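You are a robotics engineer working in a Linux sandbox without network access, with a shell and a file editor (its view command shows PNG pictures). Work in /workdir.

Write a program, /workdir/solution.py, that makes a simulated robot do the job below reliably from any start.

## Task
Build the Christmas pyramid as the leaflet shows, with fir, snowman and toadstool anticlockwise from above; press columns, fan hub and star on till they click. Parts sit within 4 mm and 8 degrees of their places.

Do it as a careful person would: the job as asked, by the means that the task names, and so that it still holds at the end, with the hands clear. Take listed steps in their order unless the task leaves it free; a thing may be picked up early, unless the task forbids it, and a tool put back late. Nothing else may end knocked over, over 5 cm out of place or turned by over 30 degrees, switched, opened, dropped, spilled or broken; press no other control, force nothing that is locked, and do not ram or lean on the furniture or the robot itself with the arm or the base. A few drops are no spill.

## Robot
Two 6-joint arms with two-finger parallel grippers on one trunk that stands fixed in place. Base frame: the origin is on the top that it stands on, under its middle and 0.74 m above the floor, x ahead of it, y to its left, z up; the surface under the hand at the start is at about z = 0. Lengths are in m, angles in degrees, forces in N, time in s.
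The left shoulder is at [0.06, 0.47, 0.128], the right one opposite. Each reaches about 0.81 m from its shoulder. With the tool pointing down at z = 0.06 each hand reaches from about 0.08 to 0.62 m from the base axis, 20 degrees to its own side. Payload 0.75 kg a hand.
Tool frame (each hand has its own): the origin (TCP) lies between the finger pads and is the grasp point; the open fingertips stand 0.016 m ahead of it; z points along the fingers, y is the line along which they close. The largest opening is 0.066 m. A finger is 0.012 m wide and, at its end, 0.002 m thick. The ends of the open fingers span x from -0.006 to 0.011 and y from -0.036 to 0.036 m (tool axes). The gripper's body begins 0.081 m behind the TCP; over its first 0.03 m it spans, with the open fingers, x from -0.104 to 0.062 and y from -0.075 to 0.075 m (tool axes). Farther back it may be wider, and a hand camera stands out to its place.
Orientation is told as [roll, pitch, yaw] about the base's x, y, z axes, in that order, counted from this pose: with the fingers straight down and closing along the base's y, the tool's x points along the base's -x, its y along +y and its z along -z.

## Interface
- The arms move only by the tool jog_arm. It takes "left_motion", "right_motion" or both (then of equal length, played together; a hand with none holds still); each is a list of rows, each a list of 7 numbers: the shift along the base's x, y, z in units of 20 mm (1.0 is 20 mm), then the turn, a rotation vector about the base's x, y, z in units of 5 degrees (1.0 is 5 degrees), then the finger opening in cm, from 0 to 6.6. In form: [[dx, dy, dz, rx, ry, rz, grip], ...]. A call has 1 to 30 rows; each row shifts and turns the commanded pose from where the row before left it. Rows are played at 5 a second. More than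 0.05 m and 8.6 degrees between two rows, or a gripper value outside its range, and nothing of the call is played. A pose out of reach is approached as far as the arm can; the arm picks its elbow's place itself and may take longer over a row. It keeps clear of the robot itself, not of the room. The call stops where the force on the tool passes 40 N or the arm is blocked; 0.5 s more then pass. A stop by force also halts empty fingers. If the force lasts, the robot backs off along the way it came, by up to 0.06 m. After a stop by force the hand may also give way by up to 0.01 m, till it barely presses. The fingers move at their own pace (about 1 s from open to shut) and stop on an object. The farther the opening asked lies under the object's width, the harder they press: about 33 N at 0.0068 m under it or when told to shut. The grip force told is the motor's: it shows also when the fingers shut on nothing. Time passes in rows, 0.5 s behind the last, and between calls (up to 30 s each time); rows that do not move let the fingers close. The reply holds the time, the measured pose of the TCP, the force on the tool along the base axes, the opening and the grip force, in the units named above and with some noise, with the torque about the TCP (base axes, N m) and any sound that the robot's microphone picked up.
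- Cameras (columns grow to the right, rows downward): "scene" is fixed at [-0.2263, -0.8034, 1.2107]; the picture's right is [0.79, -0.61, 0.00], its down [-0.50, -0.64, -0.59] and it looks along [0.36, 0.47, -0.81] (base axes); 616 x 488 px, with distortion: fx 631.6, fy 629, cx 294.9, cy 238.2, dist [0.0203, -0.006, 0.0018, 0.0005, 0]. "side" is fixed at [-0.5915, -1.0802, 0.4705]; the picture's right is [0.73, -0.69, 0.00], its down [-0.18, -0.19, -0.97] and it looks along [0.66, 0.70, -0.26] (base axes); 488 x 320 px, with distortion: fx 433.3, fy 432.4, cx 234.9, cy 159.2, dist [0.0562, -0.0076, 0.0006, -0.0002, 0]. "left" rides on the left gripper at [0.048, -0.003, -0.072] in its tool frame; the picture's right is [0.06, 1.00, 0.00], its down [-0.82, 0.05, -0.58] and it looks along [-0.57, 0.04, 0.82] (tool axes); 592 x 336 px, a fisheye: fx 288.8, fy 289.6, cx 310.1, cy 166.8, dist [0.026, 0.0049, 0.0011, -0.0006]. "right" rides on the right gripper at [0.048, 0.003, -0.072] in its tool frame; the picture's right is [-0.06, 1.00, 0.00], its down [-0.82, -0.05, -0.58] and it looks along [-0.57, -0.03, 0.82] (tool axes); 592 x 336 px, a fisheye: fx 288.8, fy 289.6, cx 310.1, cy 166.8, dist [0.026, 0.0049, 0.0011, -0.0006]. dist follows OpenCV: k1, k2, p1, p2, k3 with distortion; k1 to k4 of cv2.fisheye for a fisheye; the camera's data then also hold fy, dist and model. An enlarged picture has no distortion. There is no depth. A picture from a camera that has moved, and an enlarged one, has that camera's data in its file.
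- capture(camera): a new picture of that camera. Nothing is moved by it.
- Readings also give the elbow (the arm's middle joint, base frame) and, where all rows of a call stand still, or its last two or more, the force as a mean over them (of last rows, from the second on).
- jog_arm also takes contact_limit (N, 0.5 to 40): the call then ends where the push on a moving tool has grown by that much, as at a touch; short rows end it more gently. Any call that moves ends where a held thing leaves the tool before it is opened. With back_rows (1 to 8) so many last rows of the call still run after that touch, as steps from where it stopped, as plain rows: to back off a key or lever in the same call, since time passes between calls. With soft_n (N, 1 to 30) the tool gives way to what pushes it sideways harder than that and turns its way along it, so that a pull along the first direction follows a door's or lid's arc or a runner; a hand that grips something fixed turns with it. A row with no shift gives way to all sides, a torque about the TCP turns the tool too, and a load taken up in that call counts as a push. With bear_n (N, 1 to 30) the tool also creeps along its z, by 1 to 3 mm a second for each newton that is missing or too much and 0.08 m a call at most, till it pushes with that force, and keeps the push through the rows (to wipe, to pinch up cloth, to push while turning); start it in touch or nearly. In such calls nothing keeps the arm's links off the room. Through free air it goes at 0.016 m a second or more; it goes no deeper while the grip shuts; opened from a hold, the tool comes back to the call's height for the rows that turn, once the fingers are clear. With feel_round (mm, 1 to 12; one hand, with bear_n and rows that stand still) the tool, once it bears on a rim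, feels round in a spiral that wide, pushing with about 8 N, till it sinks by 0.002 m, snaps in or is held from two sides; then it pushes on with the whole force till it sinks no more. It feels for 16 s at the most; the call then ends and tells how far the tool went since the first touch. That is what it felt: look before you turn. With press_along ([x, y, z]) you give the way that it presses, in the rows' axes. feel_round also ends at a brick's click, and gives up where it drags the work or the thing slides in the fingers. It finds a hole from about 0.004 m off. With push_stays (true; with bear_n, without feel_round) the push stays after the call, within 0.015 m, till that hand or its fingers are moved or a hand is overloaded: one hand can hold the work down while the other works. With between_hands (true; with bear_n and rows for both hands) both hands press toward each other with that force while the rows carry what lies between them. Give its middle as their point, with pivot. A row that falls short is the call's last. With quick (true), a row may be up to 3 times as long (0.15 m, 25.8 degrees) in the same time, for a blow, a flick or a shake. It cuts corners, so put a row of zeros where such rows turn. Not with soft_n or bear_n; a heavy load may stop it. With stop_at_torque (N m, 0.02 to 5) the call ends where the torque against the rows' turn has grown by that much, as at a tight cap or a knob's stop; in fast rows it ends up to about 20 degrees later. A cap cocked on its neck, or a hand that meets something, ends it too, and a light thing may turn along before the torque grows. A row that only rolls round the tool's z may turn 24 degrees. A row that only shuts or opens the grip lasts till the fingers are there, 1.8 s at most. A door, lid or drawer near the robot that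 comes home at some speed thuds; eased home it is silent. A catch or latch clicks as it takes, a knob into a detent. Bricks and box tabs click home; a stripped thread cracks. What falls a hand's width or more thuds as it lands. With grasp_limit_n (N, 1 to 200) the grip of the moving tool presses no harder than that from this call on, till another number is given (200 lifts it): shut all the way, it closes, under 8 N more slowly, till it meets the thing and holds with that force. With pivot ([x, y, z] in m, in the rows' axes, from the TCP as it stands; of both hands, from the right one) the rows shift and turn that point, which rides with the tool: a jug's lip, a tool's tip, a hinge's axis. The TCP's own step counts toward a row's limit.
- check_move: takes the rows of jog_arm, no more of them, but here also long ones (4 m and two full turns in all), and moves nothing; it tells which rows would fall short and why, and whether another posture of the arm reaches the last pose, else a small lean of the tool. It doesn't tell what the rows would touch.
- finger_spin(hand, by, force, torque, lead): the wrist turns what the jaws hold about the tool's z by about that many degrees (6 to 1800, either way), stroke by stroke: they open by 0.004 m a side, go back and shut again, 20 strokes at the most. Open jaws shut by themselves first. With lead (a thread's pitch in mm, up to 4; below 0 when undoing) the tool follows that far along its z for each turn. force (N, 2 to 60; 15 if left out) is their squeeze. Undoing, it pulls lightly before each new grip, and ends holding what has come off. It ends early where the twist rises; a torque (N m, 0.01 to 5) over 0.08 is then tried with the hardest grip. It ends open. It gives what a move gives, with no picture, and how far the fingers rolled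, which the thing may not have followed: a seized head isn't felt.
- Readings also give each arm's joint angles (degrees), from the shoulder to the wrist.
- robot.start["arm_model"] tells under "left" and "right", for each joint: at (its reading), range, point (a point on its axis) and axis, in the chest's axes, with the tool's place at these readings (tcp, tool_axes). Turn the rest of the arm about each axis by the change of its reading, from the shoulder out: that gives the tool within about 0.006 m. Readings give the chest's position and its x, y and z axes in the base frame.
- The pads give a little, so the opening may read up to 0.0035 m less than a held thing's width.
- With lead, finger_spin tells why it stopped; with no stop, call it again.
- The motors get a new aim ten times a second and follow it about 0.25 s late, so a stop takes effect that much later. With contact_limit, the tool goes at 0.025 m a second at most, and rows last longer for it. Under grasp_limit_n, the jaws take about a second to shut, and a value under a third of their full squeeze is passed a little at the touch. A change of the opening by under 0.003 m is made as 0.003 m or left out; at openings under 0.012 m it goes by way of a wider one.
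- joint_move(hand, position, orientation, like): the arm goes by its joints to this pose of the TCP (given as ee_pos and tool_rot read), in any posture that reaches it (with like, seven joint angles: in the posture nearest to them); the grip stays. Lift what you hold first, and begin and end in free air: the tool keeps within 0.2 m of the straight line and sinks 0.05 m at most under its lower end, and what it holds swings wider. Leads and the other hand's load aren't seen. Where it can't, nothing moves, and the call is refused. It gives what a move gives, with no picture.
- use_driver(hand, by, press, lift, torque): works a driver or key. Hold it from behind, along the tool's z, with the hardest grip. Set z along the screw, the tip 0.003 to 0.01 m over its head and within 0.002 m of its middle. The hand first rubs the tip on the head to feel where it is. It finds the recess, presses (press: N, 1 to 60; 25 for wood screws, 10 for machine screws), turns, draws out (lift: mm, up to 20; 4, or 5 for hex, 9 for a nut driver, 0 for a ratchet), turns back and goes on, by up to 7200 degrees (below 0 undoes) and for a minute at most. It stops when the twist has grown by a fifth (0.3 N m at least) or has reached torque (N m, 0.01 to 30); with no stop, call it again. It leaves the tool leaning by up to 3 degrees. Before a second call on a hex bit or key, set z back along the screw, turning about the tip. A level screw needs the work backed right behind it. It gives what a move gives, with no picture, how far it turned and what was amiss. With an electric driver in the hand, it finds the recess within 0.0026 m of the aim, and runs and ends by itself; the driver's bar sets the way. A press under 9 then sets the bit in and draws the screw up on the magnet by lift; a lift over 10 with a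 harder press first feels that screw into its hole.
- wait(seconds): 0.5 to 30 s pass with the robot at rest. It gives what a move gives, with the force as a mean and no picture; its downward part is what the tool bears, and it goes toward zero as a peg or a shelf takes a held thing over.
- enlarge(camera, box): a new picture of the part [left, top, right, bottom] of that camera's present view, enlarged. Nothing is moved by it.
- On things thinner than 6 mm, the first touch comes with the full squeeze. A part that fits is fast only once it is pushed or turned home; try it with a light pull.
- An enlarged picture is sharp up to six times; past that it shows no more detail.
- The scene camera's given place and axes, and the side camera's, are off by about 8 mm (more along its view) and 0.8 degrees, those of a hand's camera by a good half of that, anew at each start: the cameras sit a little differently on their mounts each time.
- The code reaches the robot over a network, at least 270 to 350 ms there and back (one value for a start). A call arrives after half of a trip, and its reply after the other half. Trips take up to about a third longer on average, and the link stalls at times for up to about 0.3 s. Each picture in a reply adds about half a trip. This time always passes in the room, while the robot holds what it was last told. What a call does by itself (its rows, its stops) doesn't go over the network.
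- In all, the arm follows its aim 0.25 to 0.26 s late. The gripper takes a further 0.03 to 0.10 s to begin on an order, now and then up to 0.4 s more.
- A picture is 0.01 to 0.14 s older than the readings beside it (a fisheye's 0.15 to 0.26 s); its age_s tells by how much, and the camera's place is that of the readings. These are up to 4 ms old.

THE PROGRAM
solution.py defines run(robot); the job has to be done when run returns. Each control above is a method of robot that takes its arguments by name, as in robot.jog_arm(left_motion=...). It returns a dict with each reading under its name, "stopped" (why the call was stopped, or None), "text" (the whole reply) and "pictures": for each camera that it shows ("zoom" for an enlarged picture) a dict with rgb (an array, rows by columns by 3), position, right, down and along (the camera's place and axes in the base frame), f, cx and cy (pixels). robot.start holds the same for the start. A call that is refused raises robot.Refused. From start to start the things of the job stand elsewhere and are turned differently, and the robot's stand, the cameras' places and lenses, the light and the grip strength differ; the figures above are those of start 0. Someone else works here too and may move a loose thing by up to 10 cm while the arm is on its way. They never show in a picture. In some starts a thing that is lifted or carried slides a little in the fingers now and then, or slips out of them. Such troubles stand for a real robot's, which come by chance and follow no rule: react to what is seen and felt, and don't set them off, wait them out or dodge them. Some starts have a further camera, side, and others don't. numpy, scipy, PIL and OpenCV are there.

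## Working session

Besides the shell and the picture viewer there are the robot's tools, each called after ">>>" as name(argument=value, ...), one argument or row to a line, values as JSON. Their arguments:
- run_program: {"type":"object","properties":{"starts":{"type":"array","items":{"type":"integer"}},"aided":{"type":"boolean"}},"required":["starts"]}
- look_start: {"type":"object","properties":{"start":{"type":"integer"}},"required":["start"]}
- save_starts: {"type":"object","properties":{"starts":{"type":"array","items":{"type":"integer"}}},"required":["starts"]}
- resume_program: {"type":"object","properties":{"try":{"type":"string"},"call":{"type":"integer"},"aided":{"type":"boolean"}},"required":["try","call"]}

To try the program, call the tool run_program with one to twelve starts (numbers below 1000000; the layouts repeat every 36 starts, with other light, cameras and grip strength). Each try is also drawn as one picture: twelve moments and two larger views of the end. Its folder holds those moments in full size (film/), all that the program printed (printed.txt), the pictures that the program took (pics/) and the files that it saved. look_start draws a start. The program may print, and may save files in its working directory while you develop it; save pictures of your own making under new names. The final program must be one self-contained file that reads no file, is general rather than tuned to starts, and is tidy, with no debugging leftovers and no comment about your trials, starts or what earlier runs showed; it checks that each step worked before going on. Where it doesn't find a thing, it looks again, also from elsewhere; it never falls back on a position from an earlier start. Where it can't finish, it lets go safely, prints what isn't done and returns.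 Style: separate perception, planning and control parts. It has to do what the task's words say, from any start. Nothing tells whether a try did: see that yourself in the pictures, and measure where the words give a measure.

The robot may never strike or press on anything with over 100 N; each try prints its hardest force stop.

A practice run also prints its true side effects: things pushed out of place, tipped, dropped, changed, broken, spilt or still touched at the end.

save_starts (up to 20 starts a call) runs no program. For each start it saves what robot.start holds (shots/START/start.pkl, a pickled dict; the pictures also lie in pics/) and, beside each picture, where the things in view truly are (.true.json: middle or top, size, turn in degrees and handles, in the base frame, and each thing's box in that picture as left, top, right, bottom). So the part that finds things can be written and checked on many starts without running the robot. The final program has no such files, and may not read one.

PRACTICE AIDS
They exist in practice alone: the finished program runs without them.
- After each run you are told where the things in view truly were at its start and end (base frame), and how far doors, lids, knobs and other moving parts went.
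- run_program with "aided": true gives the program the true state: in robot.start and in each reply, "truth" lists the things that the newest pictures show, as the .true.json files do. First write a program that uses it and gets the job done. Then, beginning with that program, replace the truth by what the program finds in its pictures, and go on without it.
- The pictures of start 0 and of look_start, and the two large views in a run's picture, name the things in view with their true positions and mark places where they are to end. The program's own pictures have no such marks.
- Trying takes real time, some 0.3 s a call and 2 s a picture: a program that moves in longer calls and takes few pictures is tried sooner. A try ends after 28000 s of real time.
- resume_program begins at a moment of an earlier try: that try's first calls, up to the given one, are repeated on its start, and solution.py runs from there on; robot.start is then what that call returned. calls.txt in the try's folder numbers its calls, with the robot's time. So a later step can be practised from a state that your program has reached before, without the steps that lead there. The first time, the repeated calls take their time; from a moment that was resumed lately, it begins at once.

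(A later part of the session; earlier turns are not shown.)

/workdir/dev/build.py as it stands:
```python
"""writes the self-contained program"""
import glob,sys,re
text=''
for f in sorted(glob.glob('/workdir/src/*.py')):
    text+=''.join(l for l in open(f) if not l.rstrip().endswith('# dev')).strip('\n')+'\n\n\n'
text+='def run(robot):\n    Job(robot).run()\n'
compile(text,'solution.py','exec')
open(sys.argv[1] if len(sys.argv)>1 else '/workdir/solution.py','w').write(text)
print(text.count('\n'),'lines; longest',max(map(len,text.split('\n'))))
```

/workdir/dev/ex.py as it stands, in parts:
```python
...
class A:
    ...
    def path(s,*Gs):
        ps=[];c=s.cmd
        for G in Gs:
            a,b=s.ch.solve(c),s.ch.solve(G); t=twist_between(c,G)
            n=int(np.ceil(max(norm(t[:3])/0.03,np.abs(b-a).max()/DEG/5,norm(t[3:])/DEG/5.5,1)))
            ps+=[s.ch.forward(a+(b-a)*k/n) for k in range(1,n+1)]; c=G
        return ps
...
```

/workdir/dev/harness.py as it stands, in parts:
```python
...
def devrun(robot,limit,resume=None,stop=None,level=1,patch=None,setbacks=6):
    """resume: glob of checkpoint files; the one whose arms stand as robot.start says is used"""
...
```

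View /workdir/runs/031_start6/film.png

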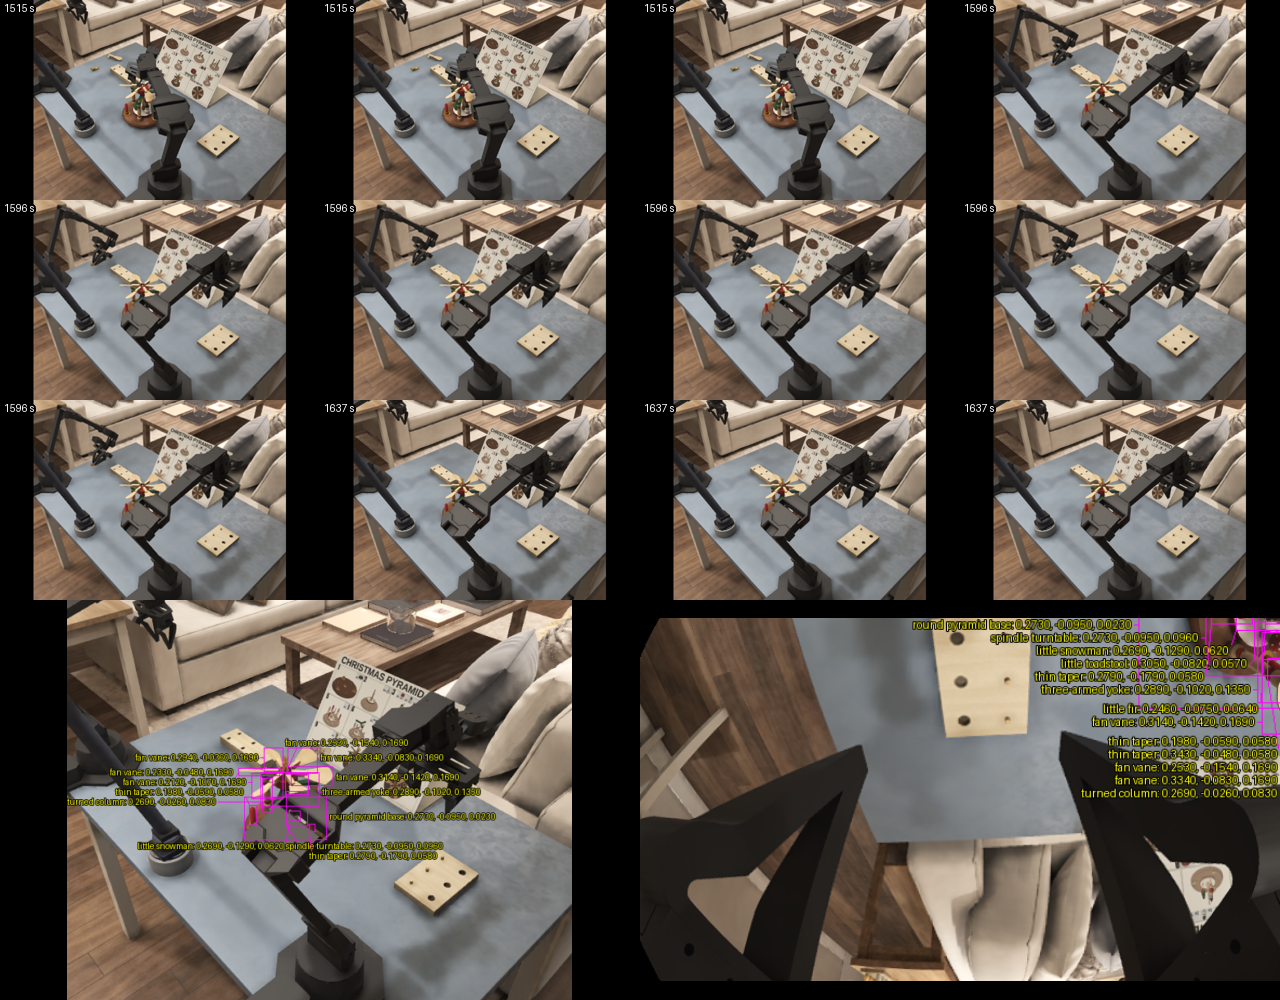

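```bash
cd /workdir; for k in 0 1 2 3 4 5 6 7 8 9; do [ -f runs/028_start$k/trace.txt ] && grep checkpoint runs/028_start$k/trace.txt | tail -1; done
```

```text
 1531 checkpoint 597 real 3292 cpu 61
 1573 checkpoint 596 real 3039 cpu 98
 1627 checkpoint 633 real 3055 cpu 67
 1593 checkpoint 621 real 3213 cpu 67
 1509 checkpoint 572 real 3191 cpu 187
 1485 checkpoint 576 real 3185 cpu 67
 1515 checkpoint 596 real 3142 cpu 65
 1417 checkpoint 523 real 3030 cpu 59
```

```bash
cd /workdir; for k in 0 1 2 3 4 5 6 7; do echo "-- $k"; grep -E '!!' runs/028_start$k/trace.txt; done; grep -h "!!" runs/02[0-7]*/trace.txt | sed 's/^ *[0-9]* //' | sort | uniq -c | sort -rn | head -30
```

```text
-- 0
  166 !! the left arm could not be calibrated | 'time_s: 165.6\nleft_ee_pos: [0.2198, 0.0394, 0.2075]\nleft_tool_rot: [-6.5, -11.9, -27.7]\nleft_ft_force: [0.3, 2.8, -0.3]\nleft_moment: [-0.09, 0.02, -0.05]\nleft_finger_gap: 0.066\nleft_finger_force: 0.0\nleft_joint angles: [71.1, 10.7, 0.0, 81.2, -3.4, 75.0, 43.1]'
-- 1
  378 !! the toadstool is not where it was | 'time_s: 378.1\nleft_ee_pos: [0.309, 0.4687, 0.3101]\nleft_tool_rot: [-2.3, -10.6, 2.2]\nleft_ft_force: [-0.1, 0.7, -0.2]\nleft_moment: [-0.01, 0.0, -0.01]\nleft_finger_gap: 0.0659\nleft_finger_force: 0.1\nleft_joint angles: [-1.5, -25.7, 0.0, 99.8, 2.2, 95.3, 0.8]\nle'
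  498 !! the snowman is not between the fingers | 'time_s: 497.7\nleft_ee_pos: [0.3088, 0.4666, 0.3102]\nleft_tool_rot: [-2.2, -10.6, 2.1]\nleft_ft_force: [-0.2, 1.1, -0.8]\nleft_mean force: [-0.58, 0.46, -0.7]\nleft_moment: [0.03, -0.03, -0.04]\nleft_finger_gap: 0.0659\nleft_finger_force: 0.0\nleft_joint angles: [-0.'
  608 !! the snowman is not between the fingers | 'time_s: 607.7\nleft_ee_pos: [0.3087, 0.4675, 0.3096]\nleft_tool_rot: [-2.2, -10.5, 2.1]\nleft_ft_force: [1.1, -1.0, 0.2]\nleft_mean force: [0.72, -0.47, -0.57]\nleft_moment: [0.07, -0.03, 0.05]\nleft_finger_gap: 0.0659\nleft_finger_force: 0.1\nleft_joint angles: [-1.1'
  804 !! the toadstool is not where it was | 'time_s: 804.5\nleft_ee_pos: [0.2263, -0.0801, 0.0989]\nleft_tool_rot: [-2.3, -21.6, -86.3]\nleft_ft_force: [1.8, -4.2, 1.3]\nleft_moment: [0.12, 0.01, 0.01]\nleft_finger_gap: 0.0394\nleft_finger_force: 0.1\nleft_joint angles: [70.4, 32.7, 0.0, 69.5, 9.4, 57.9, -19.9]'
-- 2
  277 !! the fir sits badly in the fingers | 'time_s: 276.9\nleft_ee_pos: [0.3086, 0.4632, 0.3085]\nleft_tool_rot: [-3.6, -10.0, -2.9]\nleft_ft_force: [1.3, -0.5, 0.2]\nleft_moment: [0.02, 0.03, 0.04]\nleft_finger_gap: 0.066\nleft_finger_force: 0.1\nleft_joint angles: [-2.0, -25.3, 0.0, 99.7, 4.4, 95.9, -4.5]\nle'
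  718 !! the left arm was stopped: stopped in row 3 (left hand): the held thing left the tool; the commanded pose is now the measured one | 'time_s: 718.5\nleft_ee_pos: [0.2752, 0.1993, 0.0299]\nleft_tool_rot: [-1.0, 6.8, 147.2]\nleft_ft_force: [1.1, 0.8, 1.1]\nleft_moment: [0.06, 0.11, 0.01]\nleft_finger_gap: 0.0\nleft_finger_force: 26.1\nleft_joint angles: [53.5, 6.5, 0.0, 123.1, -4.8, 44.4, -156.1]\nlef'
 1337 !! no hub can be brought to its place | 'time_s: 1336.7\nleft_ee_pos: [0.3065, 0.4641, 0.3095]\nleft_tool_rot: [-3.5, -10.3, -3.4]\nleft_ft_force: [0.5, -1.0, 0.3]\nleft_mean force: [-0.19, -0.13, -0.1]\nleft_moment: [0.0, 0.0, 0.0]\nleft_finger_gap: 0.066\nleft_finger_force: 0.0\nleft_joint angles: [-2.3, -'
 1421 !! no hub can be brought to its place | 'time_s: 1420.6\nleft_ee_pos: [0.4511, 0.1832, 0.2434]\nleft_tool_rot: [55.5, 28.7, 163.8]\nleft_ft_force: [3.6, -0.1, 0.2]\nleft_moment: [0.06, 0.0, -0.11]\nleft_finger_gap: 0.066\nleft_finger_force: 0.0\nleft_joint angles: [16.4, 9.8, 0.0, 93.8, 63.1, 67.4, 143.2]\nl'
 1509 !! no hub can be brought to its place | 'time_s: 1508.8\nleft_ee_pos: [0.3084, 0.4642, 0.3085]\nleft_tool_rot: [-3.4, -10.0, -3.3]\nleft_ft_force: [0.6, 0.2, 0.3]\nleft_moment: [0.0, -0.02, 0.01]\nleft_finger_gap: 0.066\nleft_finger_force: 0.1\nleft_joint angles: [-2.1, -25.3, 0.0, 99.8, 4.3, 95.9, -5.0]\nle'
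 1627 !! no hub can be brought to its place | 'time_s: 1627.1\nleft_ee_pos: [0.2677, 0.2094, 0.085]\nleft_tool_rot: [-6.7, -13.6, -162.2]\nleft_ft_force: [-0.5, 0.4, -1.7]\nleft_moment: [-0.11, -0.07, 0.05]\nleft_finger_gap: 0.0326\nleft_finger_force: 0.0\nleft_joint angles: [46.0, 9.1, 0.0, 108.1, 9.4, 75.2, -12'
-- 3
  416 !! the toadstool does not go into its place | 'time_s: 415.7\nleft_ee_pos: [0.3087, 0.4653, 0.3072]\nleft_tool_rot: [-1.2, -10.5, -0.2]\nleft_ft_force: [-0.6, 0.1, -0.4]\nleft_moment: [-0.02, -0.03, -0.02]\nleft_finger_gap: 0.0656\nleft_finger_force: 0.0\nleft_joint angles: [0.1, -25.8, 0.0, 100.4, 1.3, 94.9, -0.'
  686 !! the vane is not between the fingers | 'time_s: 685.8\nleft_ee_pos: [0.253, 0.4158, 0.0228]\nleft_tool_rot: [-5.5, -0.1, 54.2]\nleft_ft_force: [2.8, 0.4, 1.6]\nleft_mean force: [3.35, 0.7, 0.59]\nleft_moment: [0.01, 0.09, -0.03]\nleft_finger_gap: 0.0087\nleft_finger_force: 32.7\nleft_joint angles: [13.6, -1'
-- 4
  434 !! the star has been moved | 'time_s: 433.6\nleft_ee_pos: [0.1638, 0.0846, 0.0794]\nleft_tool_rot: [-7.5, -19.1, -68.5]\nleft_ft_force: [-0.8, 1.9, -0.7]\nleft_moment: [-0.11, -0.02, 0.0]\nleft_finger_gap: 0.0331\nleft_finger_force: 0.1\nleft_joint angles: [71.7, 3.3, 0.0, 118.4, 10.1, 39.3, -4.8'
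 1214 !! the pyramid is not where it was | 'time_s: 1213.5\nleft_ee_pos: [0.3417, 0.0118, 0.2282]\nleft_tool_rot: [0.8, 29.9, -173.0]\nleft_ft_force: [-0.9, 0.9, 1.2]\nleft_moment: [0.04, -0.01, -0.1]\nleft_finger_gap: 0.0094\nleft_finger_force: 33.0\nleft_joint angles: [68.7, 31.0, 0.0, 50.0, -28.7, 90.1, -10'
 1509 !! there is no spot to put the vane down | 'time_s: 1449.0\nleft_ee_pos: [0.3087, 0.4701, 0.3074]\nleft_tool_rot: [-0.1, -9.6, 1.0]\nleft_ft_force: [0.2, -1.0, 0.1]\nleft_moment: [0.06, 0.07, 0.09]\nleft_finger_gap: 0.009\nleft_finger_force: 33.5\nleft_joint angles: [0.1, -25.2, 0.0, 99.9, -0.1, 95.8, 1.0]\nlef'
-- 5
  301 !! the toadstool is not where it was | 'time_s: 300.9\nleft_ee_pos: [0.316, 0.4655, 0.3113]\nleft_tool_rot: [-1.6, -12.4, 2.7]\nleft_ft_force: [0.5, 0.0, -0.4]\nleft_moment: [-0.03, -0.02, 0.02]\nleft_finger_gap: 0.0659\nleft_finger_force: 0.1\nleft_joint angles: [0.2, -25.5, 0.0, 99.7, 1.0, 93.4, 2.9]\nlef'
  443 !! the toadstool is not where it was | 'time_s: 442.6\nleft_ee_pos: [0.3151, 0.4638, 0.3088]\nleft_tool_rot: [-1.8, -12.4, 3.0]\nleft_ft_force: [0.7, 0.1, -0.2]\nleft_moment: [0.01, -0.02, 0.02]\nleft_finger_gap: 0.0659\nleft_finger_force: 0.0\nleft_joint angles: [0.6, -25.8, 0.0, 100.4, 1.0, 93.0, 3.5]\nle'
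 1485 !! the vane is not where it was | 'time_s: 1485.1\nleft_ee_pos: [0.3136, 0.3816, 0.0668]\nleft_tool_rot: [40.4, -27.6, 166.3]\nleft_ft_force: [0.6, -0.1, -1.2]\nleft_moment: [0.03, 0.07, 0.08]\nleft_finger_gap: 0.0207\nleft_finger_force: 0.1\nleft_joint angles: [-3.3, 14.2, 0.0, 118.2, 31.2, 86.2, 160'
-- 6
 1175 !! the fingers do not get round the vane | 'time_s: 1175.2\nleft_ee_pos: [0.3088, 0.2491, 0.0337]\nleft_tool_rot: [13.8, -13.3, 172.1]\nleft_ft_force: [-0.9, 5.4, 18.9]\nleft_moment: [0.57, 0.07, 0.02]\nleft_finger_gap: 0.0449\nleft_finger_force: 0.7\nleft_joint angles: [31.0, 11.0, 0.0, 117.9, 20.8, 59.5, -16'
-- 7
  301 !! the toadstool is not where it was | 'time_s: 300.9\nleft_ee_pos: [0.3111, 0.4722, 0.3073]\nleft_tool_rot: [1.6, -10.2, -2.5]\nleft_ft_force: [-0.3, 0.2, -0.4]\nleft_moment: [-0.04, -0.04, -0.06]\nleft_finger_gap: 0.066\nleft_finger_force: 0.1\nleft_joint angles: [0.5, -25.2, 0.0, 100.0, -1.2, 95.0, -2.1'
 1417 !! the vane does not go into its place | 'time_s: 1417.0\nleft_ee_pos: [0.3262, 0.028, 0.2255]\nleft_tool_rot: [3.8, -20.6, -61.4]\nleft_ft_force: [-0.4, -0.3, -0.2]\nleft_moment: [0.09, 0.07, 0.01]\nleft_finger_gap: 0.0088\nleft_finger_force: 27.4\nleft_joint angles: [60.2, 17.3, 0.0, 69.7, -3.5, 72.4, 0.0]'
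      1 !! no vane can be brought to its place | 'time_s: 1708.9\nleft_ee_pos: [0.2905, 0.2499, 0.2895]\nleft_tool_rot: [-6.8, 11.3, 91.0]\nleft_ft_force: [-2.7, 1.7, -3.4]\nleft_moment: [-0.04, -0.08, 0.11]\nleft_finger_gap: 0.0656\nleft_finger_force: 0.0\nleft_joint angles: [41.4, -15.1, 0.0, 95.4, 3.7, 87.1, 133.'
      1 !! no vane can be brought to its place | 'time_s: 1447.5\nleft_ee_pos: [0.308, 0.4712, 0.3059]\nleft_tool_rot: [0.6, -9.1, 1.7]\nleft_ft_force: [-0.1, -0.9, -0.7]\nleft_moment: [0.0, -0.01, 0.03]\nleft_finger_gap: 0.0656\nleft_finger_force: 0.0\nleft_joint angles: [0.5, -25.1, 0.0, 100.0, -1.0, 96.0, 2.0]\nle'
```

```bash
cd /workdir; cat src/55_space.py; sed -n 1,250p src/40_vision.py | grep -E "^(def|class|    def)|\"\"\"" 
```

```text
# ----------------------------------------------------------------------------
# Planning: keeping clear
# ----------------------------------------------------------------------------

def balls(points, radius):
    points = np.reshape(points, (-1, 3))
    return np.c_[points, np.broadcast_to(radius, len(points))]


def beads(start, end, radius):
    """A rod as a string of balls."""
    return balls(np.linspace(start, end, 2 + int(norm(np.subtract(end, start)) / radius * 1.5)), radius)


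def stand_balls(chains):
    """The robot's mast and the feet of its arms."""
    parts = [beads((0, 0, 0.03), (0, 0, 0.1), 0.047), beads((0, 0, 0.1), (-0.2, 0, 0.53), 0.042),
             balls([polar(0.035, k * 45 * DEG, 0.02) for k in range(8)], 0.022)]
    for chain in chains:
        foot = chain.shoulder * [1, 1, 0]
        parts += [balls([foot + polar(0.1, k * 7.5 * DEG) for k in range(48)], 0.012),
                  balls([foot + polar(0.05, k * 20 * DEG, z) for k in range(18) for z in (0.03, 0.058)], 0.022),
                  balls(chain.shoulder - EZ * 0.012, 0.07)]
    return np.vstack(parts)


def arm_balls(chain, joints):
    """A whole arm as an obstacle for the other."""
    _, points, tool = chain.links(joints)
    return np.vstack([beads(points[1], points[2], 0.045), beads(points[2], points[3], 0.04),
                      beads(points[3], tool[:3, 3], 0.045),
                      beads(*apply(tool, [(0, -0.06, -0.08), (0, 0.06, -0.08)]), 0.03),
                      beads(*apply(tool, [(-0.085, 0, -0.115), (0.045, 0, -0.09)]), 0.04)])


def planes_of(corners):
    """Outward planes of a six-sided piece given by two rings of four corners."""
    a, b, c = corners[[[0, 4, 0, 1, 2, 3], [1, 5, 1, 2, 3, 0], [2, 6, 5, 6, 7, 4]],]
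    normals = unit(np.cross(b - a, c - a))
    normals *= np.sign(np.sum(normals * (a - corners.mean(0)), 1))[:, None]
    return np.c_[normals, -np.sum(normals * a, 1)]


class Hand:
    """The gripper at one opening, and the box round what it holds, in the tool's frame."""

    def __init__(self, gap, load=None):
        pieces = [(piece + EY * gap / 2) * [1, side, 1] for piece in FINGER for side in (1, -1)] + PALM
        slack = [0, 0, 2, 2, 3, 3] + [4] * len(PALM)
        if load is not None:
            pieces, slack = pieces + [apply(load.pose, load.kind.box)], slack + [0]
        self.corners = np.vstack(pieces)
        self.slack = np.array(slack, np.float32) * MM
        self.planes = np.stack([planes_of(piece) for piece in pieces], 1).reshape(-1, 4).astype(np.float32)

    def distances(self, points):
        heights = self.planes[:, :3] @ points.T.astype(np.float32) + self.planes[:, 3:]
        return (heights.reshape(6, len(self.slack), -1).max(0) - self.slack[:, None]).min(0)


class Space:
    """What one arm has to keep clear of: balls on the skin of things, and a floor."""

    HORIZON = 0.05
    WAYS_OUT = unit([EZ] + [polar(1, k * 45 * DEG, rise) for k in range(8) for rise in (0.2, 1.2)])

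    def __init__(self, arm, things, fixed, floor=0.0, focus=()):
        self.arm, self.chain, self.floor, self.things = arm, arm.chain, floor, list(things)
        parts = [fixed]
        for thing in things:
            coarse = apply(thing.pose, thing.kind.coarse)
            if any(norm(point - thing.middle) < thing.kind.radius + 0.06 for point in focus):
                fine = apply(thing.pose, thing.kind.fine)
                parts.append(balls(fine[cdist(fine, focus).min(1) < 0.06], 0.0))
                coarse = coarse[cdist(coarse, focus).min(1) > 0.055]
            parts.append(balls(coarse, 2 * MM))
        self.balls = np.vstack(parts).astype(np.float32)
        self.low, self.high = self.balls[:, :3] - self.balls[:, 3:], self.balls[:, :3] + self.balls[:, 3:]
        self.tall = self.balls[self.high[:, 2] > 0.13]

    def clearance(self, hand, joints):
        """Least distance of hand and forearm from anything."""
        _, points, tool = self.chain.links(joints)
        corners = apply(tool, hand.corners)
        low, high = corners.min(0), corners.max(0)
        near = np.all((self.high > low - self.HORIZON) & (self.low < high + self.HORIZON), 1)
        near = np.vstack([self.balls[near], beads(points[1], points[2], 0.07)])
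        to_hand = hand.distances((near[:, :3] - tool[:3, 3]) @ tool[:3, :3]) - near[:, 3]
        forearm = beads(points[2], points[3], 0.04)
        to_arm = cdist(forearm[:, :3], self.tall[:, :3]).min(0) - self.tall[:, 3] - 0.04
        to_floor = (corners[:, 2].reshape(-1, 8).min(1) - hand.slack).min() - self.floor
        to_foot = self.to_foot(self.arm.aim(joints)) if self.to_foot(tool) < 2 * self.HORIZON else np.inf
        return float(min(self.HORIZON, to_floor, to_hand.min(), to_arm.min(), to_foot))

    def to_foot(self, command):
        """How far a commanded pose is from the zone round the arm's foot that the robot keeps its fingers out of."""
        fingers = apply(command, [(0, 0.03, -0.017), (0, -0.03, -0.017)])
        return np.linalg.norm(fingers - self.chain.shoulder + EZ * 0.093, axis=1).min() - 0.139

    def sweep(self, hand, start, end):
        """How far the fastest corner of the hand travels."""
        track = [apply(self.chain.forward(joints), hand.corners) for joints in np.linspace(start, end, 5)]
        return np.linalg.norm(np.diff(track, axis=0), axis=2).max(1).sum()

    def passable(self, hand, start, end, margin):
        """Whether a straight way keeps the margin, which may shrink toward an end that is tighter."""
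        length = self.sweep(hand, start, end) + 1e-6
        first, last = (self.clearance(hand, joints) - 1.5 * MM for joints in (start, end))
        gone = 0.0
        while gone < length:
            need = min(margin, min(first, 0.7 * first) + 0.12 * gone, min(last, 0.7 * last) + 0.12 * (length - gone))
            spare = self.clearance(hand, start + (end - start) * gone / length) - need
            if spare < 0:
                return False
            gone += spare + max(0.5 * need, 3 * MM)
        return True

    def escape(self, hand, joints, margin):
        """Postures that lead step by step from a tight place into the open."""
        way = [joints]
        for _ in range(6):
            room = self.clearance(hand, way[-1])
            if room > 1.2 * margin:
                break
            tool = self.chain.forward(way[-1])
            steps = self.chain.solve(np.array([shifted(tool, 0.022 * direction) for direction in self.WAYS_OUT]))
            gains = [(self.clearance(hand, step) + 4 * MM * direction[2], number)
                     for number, (step, direction) in enumerate(zip(steps, self.WAYS_OUT)) if self.chain.leeway(step) > 0]
            free = (steps[number] for _, number in sorted(gains, reverse=True) if all(
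                self.clearance(hand, between) > min(room, 6 * MM) - 1.5 * MM
                for between in np.linspace(way[-1], steps[number], 5)[1:]))
            step = next(free, None)
            if step is None:
                break
            way.append(step)
        return way

    def exits(self, hand, joints, margin):
        """Postures in the open that can be reached straight from this one."""
        tool = self.chain.forward(joints)
        shifts = [up * EZ - back * tool[:3, 2] for up, back in ((0.05, 0), (0.03, 0.05), (0.11, 0), (0.08, 0.1))]
        others = [self.chain.solve(shifted(tool, shift)) for shift in shifts]
        others += [joints - np.eye(6)[1] * lift * DEG for lift in (12, 26)]
        return [joints] + [other for other in others if self.chain.leeway(other) > 0
                           and self.clearance(hand, other) > margin and self.passable(hand, joints, other, margin)]

    def open_route(self, hand, start, goal, margin):
        if self.passable(hand, start, goal, margin):
            return [start, goal]
        ways, entries = [], self.exits(hand, goal, margin)
        for out in self.exits(hand, start, margin):
            for back in entries:
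                ways.append([start, out, back, goal])
                for share in (0.15, 0.5, 0.85):
                    for lift in (-12, -30):
                        over = out + (back - out) * share
                        over[1:3] = np.array([lift, 70 - lift]) * DEG
                        ways.append([start, out, over, back, goal])
        ways.sort(key=lambda way: sum(travel(a, b) for a, b in zip(way, way[1:])))
        for way in ways[1:120]:
            if (all(self.clearance(hand, over) > margin for over in way[2:-2])
                    and all(self.passable(hand, a, b, margin) for a, b in zip(way[1:-2], way[2:-1]))):
                return way
        return None

    def route(self, hand, start, goal):
        """Waypoints from start to goal in the joints, or None."""
        for margin in (0.022, 0.013, 0.007):
            if self.passable(hand, start, goal, margin):
                return [start, goal]
            out, back = self.escape(hand, start, margin), self.escape(hand, goal, margin)
            way = self.open_route(hand, out[-1], back[-1], margin)
            if way is not None:
                return out[:-1] + way + back[-2::-1]
        return None


def travel(start, end):
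    """A measure of how long a move between postures takes, in rows."""
    return np.linalg.norm((end - start) / (np.array([4.5, 4.5, 6, 8, 8, 8]) * DEG), axis=-1)


# ----------------------------------------------------------------------------
# Planning: where to look from
# ----------------------------------------------------------------------------

LOOK_TURNS = np.array([rot(polar(lean * DEG, bearing * DEG)) @ rot(EZ * roll * DEG) @ TOOL_DOWN
                       for lean in (0, 14, 28, 42, 56) for bearing in range(0, 360, 30 if lean else 360)
                       for roll in range(0, 360, 30)])


def viewpoints(chain, mount, target, distances, raised):
    """Postures that put the target that far above the middle of the picture, with their lines of sight."""
    sights = LOOK_TURNS @ mount[:3, :3] @ [0, -np.sin(raised), np.cos(raised)]
    poses = np.tile(np.eye(4), (len(distances), len(sights), 1, 1))
    poses[..., :3, :3] = LOOK_TURNS
    poses[..., :3, 3] = target - np.multiply.outer(distances, sights) - LOOK_TURNS @ mount[:3, 3]
    joints = chain.solve(poses)
    good = (chain.leeway(joints) > 8 * DEG) & (joints[..., 2] > 35 * DEG)
    return joints[good], np.multiply.outer(distances, sights)[good]


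def share_in_sight(space, eye, points, ignore=()):
    """The share of these points that no other thing hides from the eye."""
    rays, ranges = unit(points - eye), np.linalg.norm(points - eye, axis=1)
    clear = np.ones(len(points), bool)
    for thing in space.things:
        towards = thing.middle - eye
        if thing not in ignore and np.any(towards @ towards - (rays @ towards) ** 2 < thing.kind.radius ** 2):
            for mesh in thing.kind.meshes:
                hit, distance, _ = mesh.cast(apply(inverse(thing.pose), eye), rays @ thing.pose[:3, :3])
                clear[hit[distance < ranges[hit] - 2 * MM]] = False
    return clear.mean()


class Lens:
    """Projection of a pinhole, a radially distorted or a fisheye camera."""
    def __init__(self, picture):
    def _stretch(self, radius):
    def project(self, points):
    def rays(self, pixels):
    def shows(self, pixels, margin=0):
def told_pose(picture):
    """The camera pose that comes with a picture."""
def sample(image, pixels):
class View:
    """A picture with the pose of its camera and the bodies that ride with that camera."""
    def __init__(self, picture, pose, tint=(0, 0, 0)):
    def likeness(self, paint):
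    def eye(self):
    def project(self, points):
    def rays(self, pixels):
    def on_level(self, pixels, height):
    def scale(self, point):
        """Pixels per metre at a point."""
    def covered(self, bodies):
        """A mask of where these bodies, and those that ride with the camera, lie in the picture."""
    def cast(self, pixels, bodies):
        """Distance, paint, normal and body number of what each pixel would show."""
class Outline:
    """Points along the edges that a body would show in a view, with the paints on both sides."""
    def __init__(self, view, meshes, pose, scenery=(), most=450):
    def __len__(self):
    def _suits(self, pixels, side):
        """Likeness of the pixels (one row a point) to the paint expected on that side."""
    def find_edges(self, reach):
        """Offsets and merits of the likeliest picture edges on the normal of each point."""
    def best_shift(self, reach):
        """The shift in the picture that suits the paints best, and its score."""
    def misfit(self, pose):
        """Offset of each point along its normal at another pose, and its rate with a twist."""
def spread(shift, tilt, spin=None, rise=None):
    """Information matrix of a pose that is known within these limits (m, degrees)."""
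def spread_about(pose, pivot, shifts, turns):
    """The same for limits that hold along and about the axes of another frame."""
def fit_body(views, meshes, guess, prior, scenery=(), reach=3 * MM, start=None, most=450):
    """Refine the pose of a body till its edges lie on those of the pictures."""
def slide_to_match(view, meshes, pose, reach, scenery=(), level=False):
    """Shift a pose across the line of sight (or on its level) to where the paints suit best."""
```

```bash
cd /workdir; cat > solution.py <<'EOF'
import sys; sys.path.insert(0,'/workdir/dev')
from harness import *
def run(robot):
    devrun(robot,4100,level=-1,setbacks=6)
EOF
cd dev; timeout 400 python3 q3.py 0 2 3 7 2>&1 | tail -30
```

```text
0 tu:r20vc0 sn:r20vc0 to*:r0vc1 to:r20vc0 fi:r30vc1 va*:l20vRc12 co:r20vc0 co:r20vc0 co:r20vc0 ta:r10^c4 ta:r10vc0 ta:r10vc0 yo:r0vc1 hu:l30vc1 va:l40vc1 va:l20vc1 va:l40vc5 turn-40 va:l20vc2 va:l30vc5 va*:l10^c6 turn-60 va:l20vc2 st:l60^c5
2 tu:l20vc0 to:r50vc3 fi:r30^c5 sn:r20vc0 va*:l19vRc5 va*:l35vRc4 va*:l40vRc8 st*:l80vc8 co:r50vc2 co:r30vc0 co:r20vc0 ta*:r20vc0 ta:l20vc0 ta:r40vc1 ta:r20vc0 yo:r20vc2 hu:l30vc1 va:l30vc1 va:l20vc1 va:l30vc2 va:l20vc4 turn60 va:l20^c4 va*:l10vc4 va:l30vc2 st:l60^c5
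3 tu:r20vc0 sn:l30vc1 to:r20vc7 fi:r20vc0 va*:l35vRc4 st*:l70^c8 co:r30vc0 co:r30vc0 co:r20vc0 ta*:r20vc0 ta:l20vc0 ta:r10vc0 ta:r10vc0 yo:r10vc2 hu:l20vc1 va:l30vc1 va:l20vc2 va:l30vc2 va:l20vc3 va:l20^c3 va:l30^c7 st:l50^c5
7 tu:r20vc0 sn:r30vc1 to:r20vc3 fi:r20vc0 va*:l35^Rc4 st*:l100^Rc13 co:r30vc0 co:r30vc0 co:r20vc0 ta*:r20vc0 ta:l10vc0 ta:r10vc0 ta:r10vc0 yo:r10vc1 hu:l20vc1 va:l30vc1 va:l10vc3 va:l30vc3 va:l30vc4 va:l20^c4 turn40 va:l10vc3 st:l60^c5
```

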